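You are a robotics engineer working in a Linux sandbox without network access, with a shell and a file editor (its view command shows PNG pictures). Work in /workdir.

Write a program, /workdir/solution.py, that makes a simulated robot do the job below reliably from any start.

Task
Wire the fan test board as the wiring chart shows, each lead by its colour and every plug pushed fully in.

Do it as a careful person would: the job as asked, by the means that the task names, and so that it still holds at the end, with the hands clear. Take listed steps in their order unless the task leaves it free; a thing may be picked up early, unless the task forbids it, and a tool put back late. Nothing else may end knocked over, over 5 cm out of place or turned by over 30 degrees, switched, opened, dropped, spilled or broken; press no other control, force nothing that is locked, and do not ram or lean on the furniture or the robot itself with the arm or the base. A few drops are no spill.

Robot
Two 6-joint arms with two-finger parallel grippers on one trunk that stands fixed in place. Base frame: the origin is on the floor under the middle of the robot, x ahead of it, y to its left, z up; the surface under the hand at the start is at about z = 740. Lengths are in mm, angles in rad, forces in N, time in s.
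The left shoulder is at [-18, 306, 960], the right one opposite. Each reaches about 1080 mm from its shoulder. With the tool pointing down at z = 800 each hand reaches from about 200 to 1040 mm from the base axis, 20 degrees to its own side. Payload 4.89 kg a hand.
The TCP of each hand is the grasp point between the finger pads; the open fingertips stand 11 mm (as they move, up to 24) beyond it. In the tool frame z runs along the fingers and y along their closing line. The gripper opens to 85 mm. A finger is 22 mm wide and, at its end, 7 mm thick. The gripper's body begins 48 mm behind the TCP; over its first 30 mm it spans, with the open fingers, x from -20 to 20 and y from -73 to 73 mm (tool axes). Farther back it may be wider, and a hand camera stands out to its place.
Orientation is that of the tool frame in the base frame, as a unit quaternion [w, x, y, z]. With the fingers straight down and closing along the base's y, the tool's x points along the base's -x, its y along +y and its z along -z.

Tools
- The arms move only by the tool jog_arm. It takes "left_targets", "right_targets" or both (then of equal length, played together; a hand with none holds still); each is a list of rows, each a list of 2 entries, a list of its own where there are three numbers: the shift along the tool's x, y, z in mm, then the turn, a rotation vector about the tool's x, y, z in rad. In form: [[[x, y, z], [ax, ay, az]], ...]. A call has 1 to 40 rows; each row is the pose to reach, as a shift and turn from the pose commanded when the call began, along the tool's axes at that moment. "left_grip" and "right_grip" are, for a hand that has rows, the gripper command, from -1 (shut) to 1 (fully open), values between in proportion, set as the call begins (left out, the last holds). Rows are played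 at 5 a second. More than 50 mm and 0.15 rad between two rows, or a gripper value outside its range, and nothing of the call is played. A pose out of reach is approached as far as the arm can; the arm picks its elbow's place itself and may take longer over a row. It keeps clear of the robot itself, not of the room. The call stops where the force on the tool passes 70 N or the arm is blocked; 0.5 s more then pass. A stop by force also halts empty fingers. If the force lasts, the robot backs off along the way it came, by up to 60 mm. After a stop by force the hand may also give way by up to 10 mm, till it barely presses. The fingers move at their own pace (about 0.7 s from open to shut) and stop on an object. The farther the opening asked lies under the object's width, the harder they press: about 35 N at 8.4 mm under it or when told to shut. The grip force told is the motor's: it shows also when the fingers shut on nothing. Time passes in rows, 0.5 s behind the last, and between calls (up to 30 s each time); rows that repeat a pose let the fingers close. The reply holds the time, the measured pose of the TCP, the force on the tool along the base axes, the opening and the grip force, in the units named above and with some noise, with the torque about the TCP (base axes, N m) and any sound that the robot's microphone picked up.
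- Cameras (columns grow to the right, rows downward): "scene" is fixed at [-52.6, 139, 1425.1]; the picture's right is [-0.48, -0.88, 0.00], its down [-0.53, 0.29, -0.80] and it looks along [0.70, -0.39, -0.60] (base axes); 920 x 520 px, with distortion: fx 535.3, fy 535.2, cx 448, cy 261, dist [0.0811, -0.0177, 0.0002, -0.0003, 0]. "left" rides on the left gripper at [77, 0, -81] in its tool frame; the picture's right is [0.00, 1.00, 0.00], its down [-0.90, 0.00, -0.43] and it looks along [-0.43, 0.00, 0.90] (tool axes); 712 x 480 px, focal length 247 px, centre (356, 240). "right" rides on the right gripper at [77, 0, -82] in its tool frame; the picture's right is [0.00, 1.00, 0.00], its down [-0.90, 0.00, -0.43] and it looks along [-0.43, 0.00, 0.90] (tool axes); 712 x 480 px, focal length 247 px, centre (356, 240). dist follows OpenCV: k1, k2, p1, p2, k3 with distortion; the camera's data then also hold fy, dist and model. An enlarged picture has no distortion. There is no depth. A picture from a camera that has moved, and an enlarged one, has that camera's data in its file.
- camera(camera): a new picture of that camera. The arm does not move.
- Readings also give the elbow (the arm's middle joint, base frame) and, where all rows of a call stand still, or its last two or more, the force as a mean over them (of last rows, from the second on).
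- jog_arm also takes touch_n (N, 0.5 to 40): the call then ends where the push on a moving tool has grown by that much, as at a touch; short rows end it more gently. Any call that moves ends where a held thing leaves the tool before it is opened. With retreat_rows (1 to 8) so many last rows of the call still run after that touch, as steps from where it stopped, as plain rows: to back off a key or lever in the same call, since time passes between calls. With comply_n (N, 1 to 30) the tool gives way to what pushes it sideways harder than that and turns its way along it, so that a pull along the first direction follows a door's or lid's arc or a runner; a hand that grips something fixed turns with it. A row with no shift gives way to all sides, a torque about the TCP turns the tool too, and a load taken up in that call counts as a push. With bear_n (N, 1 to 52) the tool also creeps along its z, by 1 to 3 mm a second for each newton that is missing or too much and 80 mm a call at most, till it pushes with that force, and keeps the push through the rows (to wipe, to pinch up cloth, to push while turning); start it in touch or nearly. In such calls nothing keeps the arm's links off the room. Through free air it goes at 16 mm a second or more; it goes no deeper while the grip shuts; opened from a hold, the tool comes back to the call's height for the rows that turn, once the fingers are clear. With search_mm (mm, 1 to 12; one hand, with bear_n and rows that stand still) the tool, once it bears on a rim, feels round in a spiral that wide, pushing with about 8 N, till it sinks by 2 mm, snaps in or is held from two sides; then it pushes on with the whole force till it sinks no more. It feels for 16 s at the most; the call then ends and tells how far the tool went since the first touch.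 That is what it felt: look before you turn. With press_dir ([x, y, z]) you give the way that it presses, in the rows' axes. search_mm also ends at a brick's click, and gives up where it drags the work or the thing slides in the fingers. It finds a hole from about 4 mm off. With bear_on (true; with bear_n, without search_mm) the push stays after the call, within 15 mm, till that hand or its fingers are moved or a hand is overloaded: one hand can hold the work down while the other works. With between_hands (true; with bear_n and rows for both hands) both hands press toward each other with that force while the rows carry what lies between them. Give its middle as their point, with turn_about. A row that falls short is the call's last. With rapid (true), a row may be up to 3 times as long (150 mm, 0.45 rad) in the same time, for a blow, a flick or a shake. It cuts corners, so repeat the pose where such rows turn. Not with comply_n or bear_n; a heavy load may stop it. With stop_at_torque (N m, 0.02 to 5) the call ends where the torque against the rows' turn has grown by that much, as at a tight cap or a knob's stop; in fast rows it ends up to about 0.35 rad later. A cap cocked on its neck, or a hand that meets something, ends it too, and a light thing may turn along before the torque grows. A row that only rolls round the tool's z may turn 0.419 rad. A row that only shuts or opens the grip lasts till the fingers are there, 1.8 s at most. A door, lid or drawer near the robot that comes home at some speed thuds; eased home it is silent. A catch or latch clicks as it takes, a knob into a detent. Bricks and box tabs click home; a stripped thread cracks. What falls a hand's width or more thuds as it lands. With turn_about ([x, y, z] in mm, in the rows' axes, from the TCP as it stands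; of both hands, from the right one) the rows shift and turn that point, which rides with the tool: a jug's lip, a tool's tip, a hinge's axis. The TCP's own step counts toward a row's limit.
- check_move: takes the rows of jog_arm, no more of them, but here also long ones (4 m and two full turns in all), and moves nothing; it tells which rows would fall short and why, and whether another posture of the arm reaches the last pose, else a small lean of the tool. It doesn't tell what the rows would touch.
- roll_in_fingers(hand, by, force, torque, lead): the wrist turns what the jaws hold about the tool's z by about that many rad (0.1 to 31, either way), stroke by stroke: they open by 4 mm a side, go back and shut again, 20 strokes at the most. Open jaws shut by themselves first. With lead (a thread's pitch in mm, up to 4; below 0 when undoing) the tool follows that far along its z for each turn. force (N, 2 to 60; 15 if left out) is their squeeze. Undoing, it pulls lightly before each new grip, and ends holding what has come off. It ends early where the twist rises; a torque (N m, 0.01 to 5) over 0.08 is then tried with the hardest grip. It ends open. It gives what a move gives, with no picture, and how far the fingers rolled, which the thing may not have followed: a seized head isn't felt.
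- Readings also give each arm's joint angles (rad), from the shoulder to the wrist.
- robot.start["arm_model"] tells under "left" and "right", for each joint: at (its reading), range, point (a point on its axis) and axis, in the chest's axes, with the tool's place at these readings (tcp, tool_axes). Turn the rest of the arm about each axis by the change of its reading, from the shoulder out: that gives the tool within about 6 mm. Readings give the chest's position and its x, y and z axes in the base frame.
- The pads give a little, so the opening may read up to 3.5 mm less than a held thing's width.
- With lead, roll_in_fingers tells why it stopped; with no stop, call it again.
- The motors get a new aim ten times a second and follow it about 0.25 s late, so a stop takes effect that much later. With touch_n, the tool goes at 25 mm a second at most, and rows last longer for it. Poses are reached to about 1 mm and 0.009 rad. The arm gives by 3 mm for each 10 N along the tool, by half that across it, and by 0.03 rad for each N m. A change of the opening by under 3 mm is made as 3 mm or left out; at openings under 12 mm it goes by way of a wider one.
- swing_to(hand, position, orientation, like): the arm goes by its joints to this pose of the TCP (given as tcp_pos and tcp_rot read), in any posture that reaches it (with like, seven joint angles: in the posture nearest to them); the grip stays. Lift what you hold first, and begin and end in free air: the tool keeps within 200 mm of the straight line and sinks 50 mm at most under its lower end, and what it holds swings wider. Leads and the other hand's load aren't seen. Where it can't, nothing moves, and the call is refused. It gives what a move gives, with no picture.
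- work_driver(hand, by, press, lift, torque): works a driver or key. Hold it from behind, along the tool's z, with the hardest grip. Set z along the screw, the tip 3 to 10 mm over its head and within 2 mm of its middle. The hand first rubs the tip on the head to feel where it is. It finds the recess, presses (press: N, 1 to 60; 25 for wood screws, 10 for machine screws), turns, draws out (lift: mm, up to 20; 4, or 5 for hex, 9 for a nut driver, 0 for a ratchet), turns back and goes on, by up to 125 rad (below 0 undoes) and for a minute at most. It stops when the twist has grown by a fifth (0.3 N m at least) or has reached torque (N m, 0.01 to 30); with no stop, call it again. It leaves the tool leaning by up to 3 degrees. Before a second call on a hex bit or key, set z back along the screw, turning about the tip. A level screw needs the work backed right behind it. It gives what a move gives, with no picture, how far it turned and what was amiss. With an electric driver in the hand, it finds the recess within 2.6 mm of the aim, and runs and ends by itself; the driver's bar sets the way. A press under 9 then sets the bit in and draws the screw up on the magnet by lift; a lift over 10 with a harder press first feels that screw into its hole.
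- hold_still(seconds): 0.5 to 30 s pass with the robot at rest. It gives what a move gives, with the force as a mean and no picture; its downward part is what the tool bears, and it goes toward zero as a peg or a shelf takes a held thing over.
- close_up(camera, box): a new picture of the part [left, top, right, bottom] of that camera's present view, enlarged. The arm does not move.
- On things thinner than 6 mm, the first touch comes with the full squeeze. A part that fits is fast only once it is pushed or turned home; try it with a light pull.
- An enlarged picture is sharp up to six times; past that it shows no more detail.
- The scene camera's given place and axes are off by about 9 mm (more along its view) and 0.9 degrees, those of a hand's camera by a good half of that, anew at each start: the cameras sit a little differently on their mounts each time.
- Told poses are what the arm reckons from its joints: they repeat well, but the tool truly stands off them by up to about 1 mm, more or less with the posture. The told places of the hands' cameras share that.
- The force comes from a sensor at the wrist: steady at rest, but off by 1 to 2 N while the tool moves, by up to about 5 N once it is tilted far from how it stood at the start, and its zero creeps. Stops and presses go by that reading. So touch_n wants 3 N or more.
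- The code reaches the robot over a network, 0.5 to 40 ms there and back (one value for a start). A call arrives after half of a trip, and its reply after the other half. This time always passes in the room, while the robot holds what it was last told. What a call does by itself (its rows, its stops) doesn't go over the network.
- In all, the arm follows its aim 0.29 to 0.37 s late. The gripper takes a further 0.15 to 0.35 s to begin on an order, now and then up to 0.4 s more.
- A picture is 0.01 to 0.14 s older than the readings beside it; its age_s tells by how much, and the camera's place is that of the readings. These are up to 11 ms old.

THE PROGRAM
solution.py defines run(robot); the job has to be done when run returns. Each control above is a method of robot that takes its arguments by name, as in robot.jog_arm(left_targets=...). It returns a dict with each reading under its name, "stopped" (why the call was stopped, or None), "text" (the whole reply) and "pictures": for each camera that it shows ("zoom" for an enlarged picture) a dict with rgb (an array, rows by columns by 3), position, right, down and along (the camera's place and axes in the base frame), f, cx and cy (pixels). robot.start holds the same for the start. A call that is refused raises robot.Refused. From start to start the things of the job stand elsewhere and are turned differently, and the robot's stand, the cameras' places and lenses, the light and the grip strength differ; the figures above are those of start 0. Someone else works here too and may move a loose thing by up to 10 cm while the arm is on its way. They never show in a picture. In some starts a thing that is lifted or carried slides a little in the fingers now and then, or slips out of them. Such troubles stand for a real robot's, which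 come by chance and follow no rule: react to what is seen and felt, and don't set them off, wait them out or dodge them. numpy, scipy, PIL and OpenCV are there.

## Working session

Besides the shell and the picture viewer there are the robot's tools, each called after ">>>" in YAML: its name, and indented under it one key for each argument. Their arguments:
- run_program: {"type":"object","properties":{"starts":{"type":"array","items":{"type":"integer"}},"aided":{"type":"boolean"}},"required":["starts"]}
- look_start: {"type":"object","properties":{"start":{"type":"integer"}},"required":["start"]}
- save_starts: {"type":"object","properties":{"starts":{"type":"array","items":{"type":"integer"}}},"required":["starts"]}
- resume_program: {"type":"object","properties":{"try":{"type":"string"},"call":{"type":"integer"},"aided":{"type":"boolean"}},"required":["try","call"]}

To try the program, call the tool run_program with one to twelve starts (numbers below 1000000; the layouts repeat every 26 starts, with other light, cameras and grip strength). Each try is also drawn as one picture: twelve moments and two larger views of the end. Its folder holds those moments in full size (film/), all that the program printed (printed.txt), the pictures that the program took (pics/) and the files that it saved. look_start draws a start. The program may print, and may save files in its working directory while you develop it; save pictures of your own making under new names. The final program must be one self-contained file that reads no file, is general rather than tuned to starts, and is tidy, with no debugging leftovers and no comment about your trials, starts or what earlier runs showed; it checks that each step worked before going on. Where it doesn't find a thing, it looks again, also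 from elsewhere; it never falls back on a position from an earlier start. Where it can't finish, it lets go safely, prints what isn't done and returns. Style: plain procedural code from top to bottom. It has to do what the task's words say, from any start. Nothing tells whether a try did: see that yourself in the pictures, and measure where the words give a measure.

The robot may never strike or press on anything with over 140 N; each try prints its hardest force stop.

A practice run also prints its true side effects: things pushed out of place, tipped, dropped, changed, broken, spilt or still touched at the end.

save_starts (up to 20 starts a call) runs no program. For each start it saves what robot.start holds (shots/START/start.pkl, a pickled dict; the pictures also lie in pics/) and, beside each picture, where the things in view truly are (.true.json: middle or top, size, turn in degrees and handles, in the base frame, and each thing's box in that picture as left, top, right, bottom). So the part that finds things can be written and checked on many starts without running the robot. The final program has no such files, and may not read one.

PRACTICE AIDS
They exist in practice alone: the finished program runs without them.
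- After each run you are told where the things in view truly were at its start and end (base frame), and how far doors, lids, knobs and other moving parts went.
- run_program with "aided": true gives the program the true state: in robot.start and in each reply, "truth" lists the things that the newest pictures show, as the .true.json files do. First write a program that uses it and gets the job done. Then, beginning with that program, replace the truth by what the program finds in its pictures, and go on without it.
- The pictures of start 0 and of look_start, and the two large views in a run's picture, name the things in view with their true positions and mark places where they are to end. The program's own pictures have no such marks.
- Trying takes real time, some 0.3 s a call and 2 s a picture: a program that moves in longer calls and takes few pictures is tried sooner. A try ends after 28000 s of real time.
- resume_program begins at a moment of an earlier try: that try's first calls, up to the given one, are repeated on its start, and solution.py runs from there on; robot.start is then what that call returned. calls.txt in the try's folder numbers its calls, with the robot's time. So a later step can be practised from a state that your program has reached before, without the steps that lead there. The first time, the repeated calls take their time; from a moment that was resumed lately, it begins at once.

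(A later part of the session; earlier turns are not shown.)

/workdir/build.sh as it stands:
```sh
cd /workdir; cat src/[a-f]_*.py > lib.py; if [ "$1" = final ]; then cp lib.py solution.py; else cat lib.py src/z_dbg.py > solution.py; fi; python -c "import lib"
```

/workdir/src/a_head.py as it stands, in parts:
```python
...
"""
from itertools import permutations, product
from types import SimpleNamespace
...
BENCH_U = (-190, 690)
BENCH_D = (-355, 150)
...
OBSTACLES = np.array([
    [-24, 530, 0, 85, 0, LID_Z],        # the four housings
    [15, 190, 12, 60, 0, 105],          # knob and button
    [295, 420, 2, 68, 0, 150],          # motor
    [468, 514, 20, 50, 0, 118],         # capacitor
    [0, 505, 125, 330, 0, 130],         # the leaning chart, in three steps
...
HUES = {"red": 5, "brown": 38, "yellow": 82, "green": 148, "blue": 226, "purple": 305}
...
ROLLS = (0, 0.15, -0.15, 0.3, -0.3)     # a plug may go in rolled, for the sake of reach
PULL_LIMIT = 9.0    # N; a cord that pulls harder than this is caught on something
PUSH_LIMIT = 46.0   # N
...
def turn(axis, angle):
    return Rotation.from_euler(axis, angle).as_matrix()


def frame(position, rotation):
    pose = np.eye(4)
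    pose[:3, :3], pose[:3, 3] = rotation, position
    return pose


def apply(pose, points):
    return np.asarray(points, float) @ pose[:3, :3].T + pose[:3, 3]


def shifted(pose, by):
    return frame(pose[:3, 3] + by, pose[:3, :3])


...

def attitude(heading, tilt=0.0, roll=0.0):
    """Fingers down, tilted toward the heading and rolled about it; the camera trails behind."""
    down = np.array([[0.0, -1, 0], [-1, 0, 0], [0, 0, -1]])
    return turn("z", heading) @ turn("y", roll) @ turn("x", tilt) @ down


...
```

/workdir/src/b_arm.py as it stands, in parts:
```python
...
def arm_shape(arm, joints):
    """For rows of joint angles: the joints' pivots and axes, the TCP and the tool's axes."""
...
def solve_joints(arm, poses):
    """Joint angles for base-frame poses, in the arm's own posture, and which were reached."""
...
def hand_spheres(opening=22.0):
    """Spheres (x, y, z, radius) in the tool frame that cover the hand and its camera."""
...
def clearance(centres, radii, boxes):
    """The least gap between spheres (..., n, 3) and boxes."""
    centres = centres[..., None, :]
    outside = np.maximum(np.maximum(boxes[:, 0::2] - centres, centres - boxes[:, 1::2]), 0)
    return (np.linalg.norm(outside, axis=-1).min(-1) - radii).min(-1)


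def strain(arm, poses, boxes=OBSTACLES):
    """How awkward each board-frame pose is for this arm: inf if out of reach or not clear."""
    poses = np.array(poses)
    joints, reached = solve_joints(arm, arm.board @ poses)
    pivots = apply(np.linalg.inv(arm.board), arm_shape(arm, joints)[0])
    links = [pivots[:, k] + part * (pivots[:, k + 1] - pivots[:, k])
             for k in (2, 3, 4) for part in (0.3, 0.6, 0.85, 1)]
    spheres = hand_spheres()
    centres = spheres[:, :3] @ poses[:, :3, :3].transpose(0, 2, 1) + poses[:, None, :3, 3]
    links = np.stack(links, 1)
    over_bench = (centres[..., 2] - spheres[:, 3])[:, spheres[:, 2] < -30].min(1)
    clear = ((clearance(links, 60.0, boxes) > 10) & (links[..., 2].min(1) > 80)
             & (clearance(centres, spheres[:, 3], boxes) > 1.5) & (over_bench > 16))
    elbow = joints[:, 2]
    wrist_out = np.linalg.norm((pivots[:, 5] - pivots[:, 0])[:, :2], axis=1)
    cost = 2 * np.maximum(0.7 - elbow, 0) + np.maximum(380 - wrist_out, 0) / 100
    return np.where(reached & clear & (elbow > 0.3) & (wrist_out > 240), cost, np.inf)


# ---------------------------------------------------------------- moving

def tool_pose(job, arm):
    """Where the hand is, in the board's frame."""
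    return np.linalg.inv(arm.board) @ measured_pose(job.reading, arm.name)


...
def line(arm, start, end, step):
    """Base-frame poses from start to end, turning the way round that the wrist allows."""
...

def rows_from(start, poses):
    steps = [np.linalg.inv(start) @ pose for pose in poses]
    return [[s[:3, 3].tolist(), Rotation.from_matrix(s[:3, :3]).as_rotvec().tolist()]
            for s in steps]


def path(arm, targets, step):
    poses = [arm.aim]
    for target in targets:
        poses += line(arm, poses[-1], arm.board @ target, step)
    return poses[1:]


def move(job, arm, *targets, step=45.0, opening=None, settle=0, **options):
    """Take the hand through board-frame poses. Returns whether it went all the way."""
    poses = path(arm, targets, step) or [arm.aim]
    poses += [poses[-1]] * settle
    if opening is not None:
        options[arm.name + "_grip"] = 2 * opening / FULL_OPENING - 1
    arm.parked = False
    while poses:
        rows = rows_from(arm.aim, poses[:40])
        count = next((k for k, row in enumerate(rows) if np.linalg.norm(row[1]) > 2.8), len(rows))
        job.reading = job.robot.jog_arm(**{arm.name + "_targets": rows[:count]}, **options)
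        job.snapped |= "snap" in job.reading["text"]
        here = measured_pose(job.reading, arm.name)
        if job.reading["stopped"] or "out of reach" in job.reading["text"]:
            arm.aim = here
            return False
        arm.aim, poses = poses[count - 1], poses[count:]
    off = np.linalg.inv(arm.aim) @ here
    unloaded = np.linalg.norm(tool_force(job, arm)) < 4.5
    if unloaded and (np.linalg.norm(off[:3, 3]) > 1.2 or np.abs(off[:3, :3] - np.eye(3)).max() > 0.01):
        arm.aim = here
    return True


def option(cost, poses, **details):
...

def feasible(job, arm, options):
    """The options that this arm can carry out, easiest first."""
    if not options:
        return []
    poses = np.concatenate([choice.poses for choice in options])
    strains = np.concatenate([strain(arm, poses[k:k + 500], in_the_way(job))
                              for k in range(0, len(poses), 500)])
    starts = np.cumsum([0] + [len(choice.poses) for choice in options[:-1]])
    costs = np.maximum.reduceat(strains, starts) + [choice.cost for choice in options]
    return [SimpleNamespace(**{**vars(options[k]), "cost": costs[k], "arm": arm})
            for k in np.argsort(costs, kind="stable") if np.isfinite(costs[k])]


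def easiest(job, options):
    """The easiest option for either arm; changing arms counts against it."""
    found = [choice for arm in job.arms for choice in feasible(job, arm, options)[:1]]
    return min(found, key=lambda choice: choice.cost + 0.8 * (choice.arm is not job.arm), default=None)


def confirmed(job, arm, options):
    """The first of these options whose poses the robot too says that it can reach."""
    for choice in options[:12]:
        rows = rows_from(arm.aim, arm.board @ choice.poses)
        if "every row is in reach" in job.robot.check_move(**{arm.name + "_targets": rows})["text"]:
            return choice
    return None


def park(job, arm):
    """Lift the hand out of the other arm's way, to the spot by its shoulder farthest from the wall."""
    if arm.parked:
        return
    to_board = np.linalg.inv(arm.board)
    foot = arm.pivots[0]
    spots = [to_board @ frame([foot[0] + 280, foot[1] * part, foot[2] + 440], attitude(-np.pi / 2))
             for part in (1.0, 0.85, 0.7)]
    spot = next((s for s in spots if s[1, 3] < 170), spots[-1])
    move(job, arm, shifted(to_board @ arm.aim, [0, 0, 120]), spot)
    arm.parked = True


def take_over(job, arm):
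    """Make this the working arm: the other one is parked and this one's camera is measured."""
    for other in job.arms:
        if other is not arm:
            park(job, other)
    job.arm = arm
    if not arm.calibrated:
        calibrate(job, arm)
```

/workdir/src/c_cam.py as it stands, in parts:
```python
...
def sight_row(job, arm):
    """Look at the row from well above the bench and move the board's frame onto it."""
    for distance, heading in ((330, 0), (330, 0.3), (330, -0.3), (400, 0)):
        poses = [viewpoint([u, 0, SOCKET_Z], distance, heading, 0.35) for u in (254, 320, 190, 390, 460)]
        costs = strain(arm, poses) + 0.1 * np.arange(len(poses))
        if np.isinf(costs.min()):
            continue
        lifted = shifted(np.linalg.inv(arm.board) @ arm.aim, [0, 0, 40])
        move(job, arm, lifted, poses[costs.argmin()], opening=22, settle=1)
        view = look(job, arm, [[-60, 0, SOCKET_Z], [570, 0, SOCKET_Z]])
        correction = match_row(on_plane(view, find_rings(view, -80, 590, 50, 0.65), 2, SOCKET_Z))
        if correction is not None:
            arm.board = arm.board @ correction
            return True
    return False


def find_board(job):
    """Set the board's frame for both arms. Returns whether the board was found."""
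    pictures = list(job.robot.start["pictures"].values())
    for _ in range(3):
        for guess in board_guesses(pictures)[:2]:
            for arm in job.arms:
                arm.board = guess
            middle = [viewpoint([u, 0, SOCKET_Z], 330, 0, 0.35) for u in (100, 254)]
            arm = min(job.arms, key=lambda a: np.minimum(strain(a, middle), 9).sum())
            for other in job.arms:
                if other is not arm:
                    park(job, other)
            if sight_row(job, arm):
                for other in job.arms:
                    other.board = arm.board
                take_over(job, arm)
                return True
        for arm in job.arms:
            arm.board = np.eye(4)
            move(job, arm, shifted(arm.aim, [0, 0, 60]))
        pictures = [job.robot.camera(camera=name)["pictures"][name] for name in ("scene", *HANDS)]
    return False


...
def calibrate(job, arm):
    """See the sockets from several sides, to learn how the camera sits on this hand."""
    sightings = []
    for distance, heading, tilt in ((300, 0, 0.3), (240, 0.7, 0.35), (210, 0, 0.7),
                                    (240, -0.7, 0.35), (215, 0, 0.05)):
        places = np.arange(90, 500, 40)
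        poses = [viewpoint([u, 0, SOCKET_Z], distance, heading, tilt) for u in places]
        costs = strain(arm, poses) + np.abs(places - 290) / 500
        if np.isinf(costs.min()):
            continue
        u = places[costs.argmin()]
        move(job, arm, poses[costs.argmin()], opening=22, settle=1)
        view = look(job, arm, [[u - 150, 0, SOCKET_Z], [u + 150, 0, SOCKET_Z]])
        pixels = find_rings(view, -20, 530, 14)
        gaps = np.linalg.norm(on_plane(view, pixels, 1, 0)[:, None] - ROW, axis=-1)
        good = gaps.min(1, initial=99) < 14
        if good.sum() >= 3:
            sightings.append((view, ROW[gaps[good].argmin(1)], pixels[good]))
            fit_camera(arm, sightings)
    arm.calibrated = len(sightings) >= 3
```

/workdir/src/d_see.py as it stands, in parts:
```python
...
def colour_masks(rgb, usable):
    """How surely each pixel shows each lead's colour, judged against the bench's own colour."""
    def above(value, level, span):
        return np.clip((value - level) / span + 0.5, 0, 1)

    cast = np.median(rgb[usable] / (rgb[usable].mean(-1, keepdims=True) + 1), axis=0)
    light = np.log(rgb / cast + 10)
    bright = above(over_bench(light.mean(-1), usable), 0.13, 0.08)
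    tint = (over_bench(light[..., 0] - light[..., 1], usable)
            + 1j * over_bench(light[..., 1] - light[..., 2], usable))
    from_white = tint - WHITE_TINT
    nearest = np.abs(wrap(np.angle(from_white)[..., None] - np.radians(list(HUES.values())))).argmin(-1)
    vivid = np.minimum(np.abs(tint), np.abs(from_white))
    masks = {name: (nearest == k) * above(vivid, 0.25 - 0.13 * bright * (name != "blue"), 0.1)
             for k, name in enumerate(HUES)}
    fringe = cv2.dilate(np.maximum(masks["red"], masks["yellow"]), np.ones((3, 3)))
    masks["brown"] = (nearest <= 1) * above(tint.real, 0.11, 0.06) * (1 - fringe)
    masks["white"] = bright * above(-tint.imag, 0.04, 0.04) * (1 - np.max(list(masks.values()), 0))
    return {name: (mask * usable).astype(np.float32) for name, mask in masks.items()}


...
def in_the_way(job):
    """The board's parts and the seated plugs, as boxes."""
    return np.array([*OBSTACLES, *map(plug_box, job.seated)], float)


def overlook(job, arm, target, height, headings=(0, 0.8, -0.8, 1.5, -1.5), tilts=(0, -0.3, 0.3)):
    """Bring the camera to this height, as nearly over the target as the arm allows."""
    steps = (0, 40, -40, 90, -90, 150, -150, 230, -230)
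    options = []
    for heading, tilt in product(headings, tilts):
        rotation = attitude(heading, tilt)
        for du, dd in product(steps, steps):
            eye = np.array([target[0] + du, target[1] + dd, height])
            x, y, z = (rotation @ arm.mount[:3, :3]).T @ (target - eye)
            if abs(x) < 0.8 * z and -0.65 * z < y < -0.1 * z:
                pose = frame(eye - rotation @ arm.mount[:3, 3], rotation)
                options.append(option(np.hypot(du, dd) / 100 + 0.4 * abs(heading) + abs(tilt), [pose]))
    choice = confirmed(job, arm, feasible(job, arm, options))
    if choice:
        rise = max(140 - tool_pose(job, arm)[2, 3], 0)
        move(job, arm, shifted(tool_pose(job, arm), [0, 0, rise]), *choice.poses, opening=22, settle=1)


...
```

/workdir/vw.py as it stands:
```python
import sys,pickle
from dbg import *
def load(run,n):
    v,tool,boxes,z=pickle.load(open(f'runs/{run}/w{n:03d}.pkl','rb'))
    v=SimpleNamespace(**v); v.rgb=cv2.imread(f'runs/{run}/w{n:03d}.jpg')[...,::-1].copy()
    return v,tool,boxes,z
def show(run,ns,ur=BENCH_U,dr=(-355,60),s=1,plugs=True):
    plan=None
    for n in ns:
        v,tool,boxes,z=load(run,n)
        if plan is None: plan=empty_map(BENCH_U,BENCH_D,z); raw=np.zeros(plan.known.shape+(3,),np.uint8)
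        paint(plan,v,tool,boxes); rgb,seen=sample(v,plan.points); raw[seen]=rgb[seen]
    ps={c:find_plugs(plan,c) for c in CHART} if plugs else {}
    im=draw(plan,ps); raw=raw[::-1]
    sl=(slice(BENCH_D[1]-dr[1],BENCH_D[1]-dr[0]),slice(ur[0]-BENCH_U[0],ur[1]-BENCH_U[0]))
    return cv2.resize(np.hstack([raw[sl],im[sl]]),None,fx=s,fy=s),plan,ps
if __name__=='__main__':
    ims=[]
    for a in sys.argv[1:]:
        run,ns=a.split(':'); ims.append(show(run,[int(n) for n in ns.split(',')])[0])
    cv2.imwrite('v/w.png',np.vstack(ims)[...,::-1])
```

```bash
cd /workdir && mkdir -p old && cp -r src old/src_012 && python - <<'E'
import re
def sub(f,a,b,cnt=1):
    s=open(f).read(); assert s.count(a)>=1,(f,a); open(f,'w').write(s.replace(a,b) if cnt==0 else s.replace(a,b,cnt))
sub('src/a_head.py','from itertools import permutations, product','from itertools import product')
sub('src/a_head.py','''def attitude(heading, tilt=0.0, roll=0.0):
    """Fingers down, tilted toward the heading and rolled about it; the camera trails behind."""
    down = np.array([[0.0, -1, 0], [-1, 0, 0], [0, 0, -1]])
    return turn("z", heading) @ turn("y", roll) @ turn("x", tilt) @ down
''','''def attitude(heading, tilt=0.0, flip=0.0):
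    """Fingers down and tilted toward the heading. The camera trails behind, or leads if flipped."""
    down = np.array([[0.0, -1, 0], [-1, 0, 0], [0, 0, -1]])
    return turn("z", heading) @ turn("x", tilt) @ down @ turn("z", flip)
''')
sub('src/a_head.py','PULL_LIMIT = 9.0','FLIPS = (0, np.pi)  # the fingers hold the same with the hand turned half round\nPULL_LIMIT = 9.0')
s=open('src/b_arm.py').read()
a=s.index('def strain('); b=s.index('# ---------------------------------------------------------------- moving')
s=s[:a]+'''def gap_to(arm, poses, joints, boxes):
    """How far the hand and the links keep from the boxes and the bench at each board-frame pose."""
    pivots = apply(np.linalg.inv(arm.board), arm_shape(arm, joints)[0])
    links = np.stack([pivots[:, k] + part * (pivots[:, k + 1] - pivots[:, k])
                      for k in (2, 3, 4) for part in (0.3, 0.6, 0.85, 1)], 1)
    spheres = hand_spheres()
    centres = spheres[:, :3] @ poses[:, :3, :3].transpose(0, 2, 1) + poses[:, None, :3, 3]
    over_bench = (centres[..., 2] - spheres[:, 3])[:, spheres[:, 2] < -30].min(1)
    return np.min([clearance(links, 68.0, boxes), links[..., 2].min(1) - 80,
                   clearance(centres, spheres[:, 3], boxes), over_bench - 15], 0)


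def strain(arm, poses, boxes=OBSTACLES):
    """How awkward each board-frame pose is (inf if out of reach or not clear), and its joint angles."""
    poses = np.array(poses)
    joints, reached = solve_joints(arm, arm.board @ poses)
    elbow = joints[:, 2]
    wrist_out = np.linalg.norm(arm_shape(arm, joints)[0][:, 5, :2] - arm.pivots[0, :2], axis=1)
    cost = 2 * np.maximum(0.7 - elbow, 0) + np.maximum(380 - wrist_out, 0) / 100
    good = reached & (gap_to(arm, poses, joints, boxes) > 1.5) & (elbow > 0.3) & (wrist_out > 240)
    return np.where(good, cost, np.inf), joints


'''+s[b:]
a=s.index('def rows_from('); b=s.index('def move(')
s=s[:a]+'''def rows_from(start, poses):
    steps = [np.linalg.inv(start) @ pose for pose in poses]
    return [[s[:3, 3].tolist(), Rotation.from_matrix(s[:3, :3]).as_rotvec().tolist()]
            for s in steps]


def path(arm, targets, step):
    poses = [arm.aim]
    for target in targets:
        poses += line(arm, poses[-1], arm.board @ target, step)
    return poses[1:]


def route(arm, target):
    """Board-frame poses from here to a target, with the joints turning evenly.

    Such a way stays in reach. It is arched as far as is needed to pass over the board and the leads.
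    """
    first, last = solve_joints(arm, np.array([arm.aim, arm.board @ target]))[0]
    parts = np.linspace(0, 1, 400)[:, None]
    boxes = np.array([*OBSTACLES, [*BENCH_U, *BENCH_D, 0, 70]])
    ways = []
    for arch in (0, 0.08, 0.16, 0.3):
        joints = first + parts * (last - first) - arch * np.sin(np.pi * parts) * [0, 1, 0, 0, 0, 0]
        poses = np.linalg.inv(arm.board) @ np.array(list(map(frame, *arm_shape(arm, joints)[2:])))
        gaps = gap_to(arm, poses[::7], joints[::7], boxes)
        ways.append((min(gaps.min() + 2 - min(gaps[0], gaps[-1], 25), 0), poses))
        if ways[-1][0] == 0:
            break
    poses = max(ways, key=lambda way: way[0])[1]
    steps = np.linalg.inv(poses[:-1]) @ poses[1:]
    effort = np.cumsum(np.maximum(np.linalg.norm(steps[:, :3, 3], axis=1) / 41,
                                  Rotation.from_matrix(steps[:, :3, :3]).magnitude() / 0.12))
    return [*poses[np.searchsorted(effort, np.arange(1, effort[-1]))], target]


'''+s[b:]
a=s.index('def feasible(')
s=s[:a]+'''def feasible(job, arm, options):
    """The options that this arm can carry out without winding its wrist round, easiest first."""
    if not options:
        return []
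    poses = np.concatenate([choice.poses for choice in options])
    strains, joints = map(np.concatenate, zip(*(strain(arm, poses[k:k + 500], in_the_way(job))
                                                for k in range(0, len(poses), 500))))
    starts = np.cumsum([0] + [len(choice.poses) for choice in options[:-1]])
    winding = np.maximum.reduceat(joints[:, 5], starts) - np.minimum.reduceat(joints[:, 5], starts)
    for failed in job.failed:
        strains += 0.5 * (np.abs((poses - failed)[:, :3] / [0.2, 0.2, 0.2, 8]).max((1, 2)) < 1)
    costs = np.maximum.reduceat(strains, starts) + [choice.cost for choice in options]
    return [SimpleNamespace(**{**vars(options[k]), "cost": costs[k], "arm": arm})
            for k in np.argsort(costs, kind="stable") if np.isfinite(costs[k]) and winding[k] < 3.5]


def easiest(job, options):
    """The working arm's easiest option; the other arm's only if it has none."""
    for arm in sorted(job.arms, key=lambda arm: arm is not job.arm):
        for choice in feasible(job, arm, options):
            return choice
    return None


def confirmed(job, arm, options):
    """The first of these options whose whole way the robot too says that it can go."""
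    for choice in options[:6] + options[6::10][:6]:
        poses = path(arm, [*route(arm, choice.poses[0]), *choice.poses[1:]], 45)
        rows = rows_from(arm.aim, poses[::-1 - len(poses) // 40][::-1])
        if "every row is in reach" in job.robot.check_move(**{arm.name + "_targets": rows})["text"]:
            return choice
    return None


def travel(job, arm, target, *then, **options):
    """Take the empty hand clear of the leads, on to a pose, and from there through further ones."""
    here = np.linalg.inv(arm.board) @ arm.aim
    if here[2, 3] < 95:
        move(job, arm, shifted(here, [0, 0, 100 - here[2, 3]]))
    return move(job, arm, *route(arm, target), *then, settle=1, **options)


def park(job, arm):
    """Lift the hand out of the other arm's way, to the spot by its shoulder farthest from the wall."""
    foot = arm.pivots[0]
    spots = [np.linalg.inv(arm.board) @ frame([foot[0] + 280, foot[1] * part, foot[2] + 440],
                                              attitude(-np.pi / 2)) for part in (1.0, 0.85, 0.7)]
    arm.parked = arm.parked or travel(job, arm, next((s for s in spots if s[1, 3] < 170), spots[-1]))
    return arm.parked


def take_over(job, arm):
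    """Make this the working arm, once the other one is parked. Returns whether it is ready."""
    if not all(park(job, other) for other in job.arms if other is not arm):
        return False
    if not arm.calibrated:
        calibrate(job, arm)
    if arm.calibrated:
        job.arm = arm
    return arm.calibrated


'''
open('src/b_arm.py','w').write(s)
f='src/c_cam.py'
sub(f,'costs = strain(arm, poses) + 0.1','costs = strain(arm, poses)[0] + 0.1')
sub(f,'''        lifted = shifted(np.linalg.inv(arm.board) @ arm.aim, [0, 0, 40])
        move(job, arm, lifted, poses[costs.argmin()], opening=22, settle=1)
''','''        travel(job, arm, poses[costs.argmin()], opening=22)
''')
sub(f,'np.minimum(strain(a, middle), 9)','np.minimum(strain(a, middle)[0], 9)')
sub(f,'''            for other in job.arms:
                if other is not arm:
                    park(job, other)
            if sight_row(job, arm):
                for other in job.arms:
                    other.board = arm.board
                take_over(job, arm)
                return True
''','''            other = job.arms[arm is job.arms[0]]
            if park(job, other) and sight_row(job, arm) and take_over(job, arm):
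                other.board = arm.board
                return True
''')
sub(f,'costs = strain(arm, poses) + np.abs','costs = strain(arm, poses)[0] + np.abs')
sub(f,'move(job, arm, poses[costs.argmin()], opening=22, settle=1)','travel(job, arm, poses[costs.argmin()], opening=22)')
f='src/d_see.py'
sub(f,'''    fringe = cv2.dilate(''','''    glare = bright * above(np.abs(from_white), 0.07, 0.04)
    for k, name in enumerate(HUES):
        beside = cv2.dilate(masks[name], cv2.getStructuringElement(cv2.MORPH_ELLIPSE, (11, 11)))
        masks[name] = np.maximum(masks[name], (nearest == k) * glare * beside)
    fringe = cv2.dilate(''')
sub(f,'''        rise = max(140 - tool_pose(job, arm)[2, 3], 0)
        move(job, arm, shifted(tool_pose(job, arm), [0, 0, rise]), *choice.poses, opening=22, settle=1)
''','''        travel(job, arm, choice.poses[0], opening=22)
''')
E
sh build.sh; python vw.py 012_start5:19,20 012_start5:52,53; grep -n "attitude(" src/*.py | wc -l
```

```text
6
```

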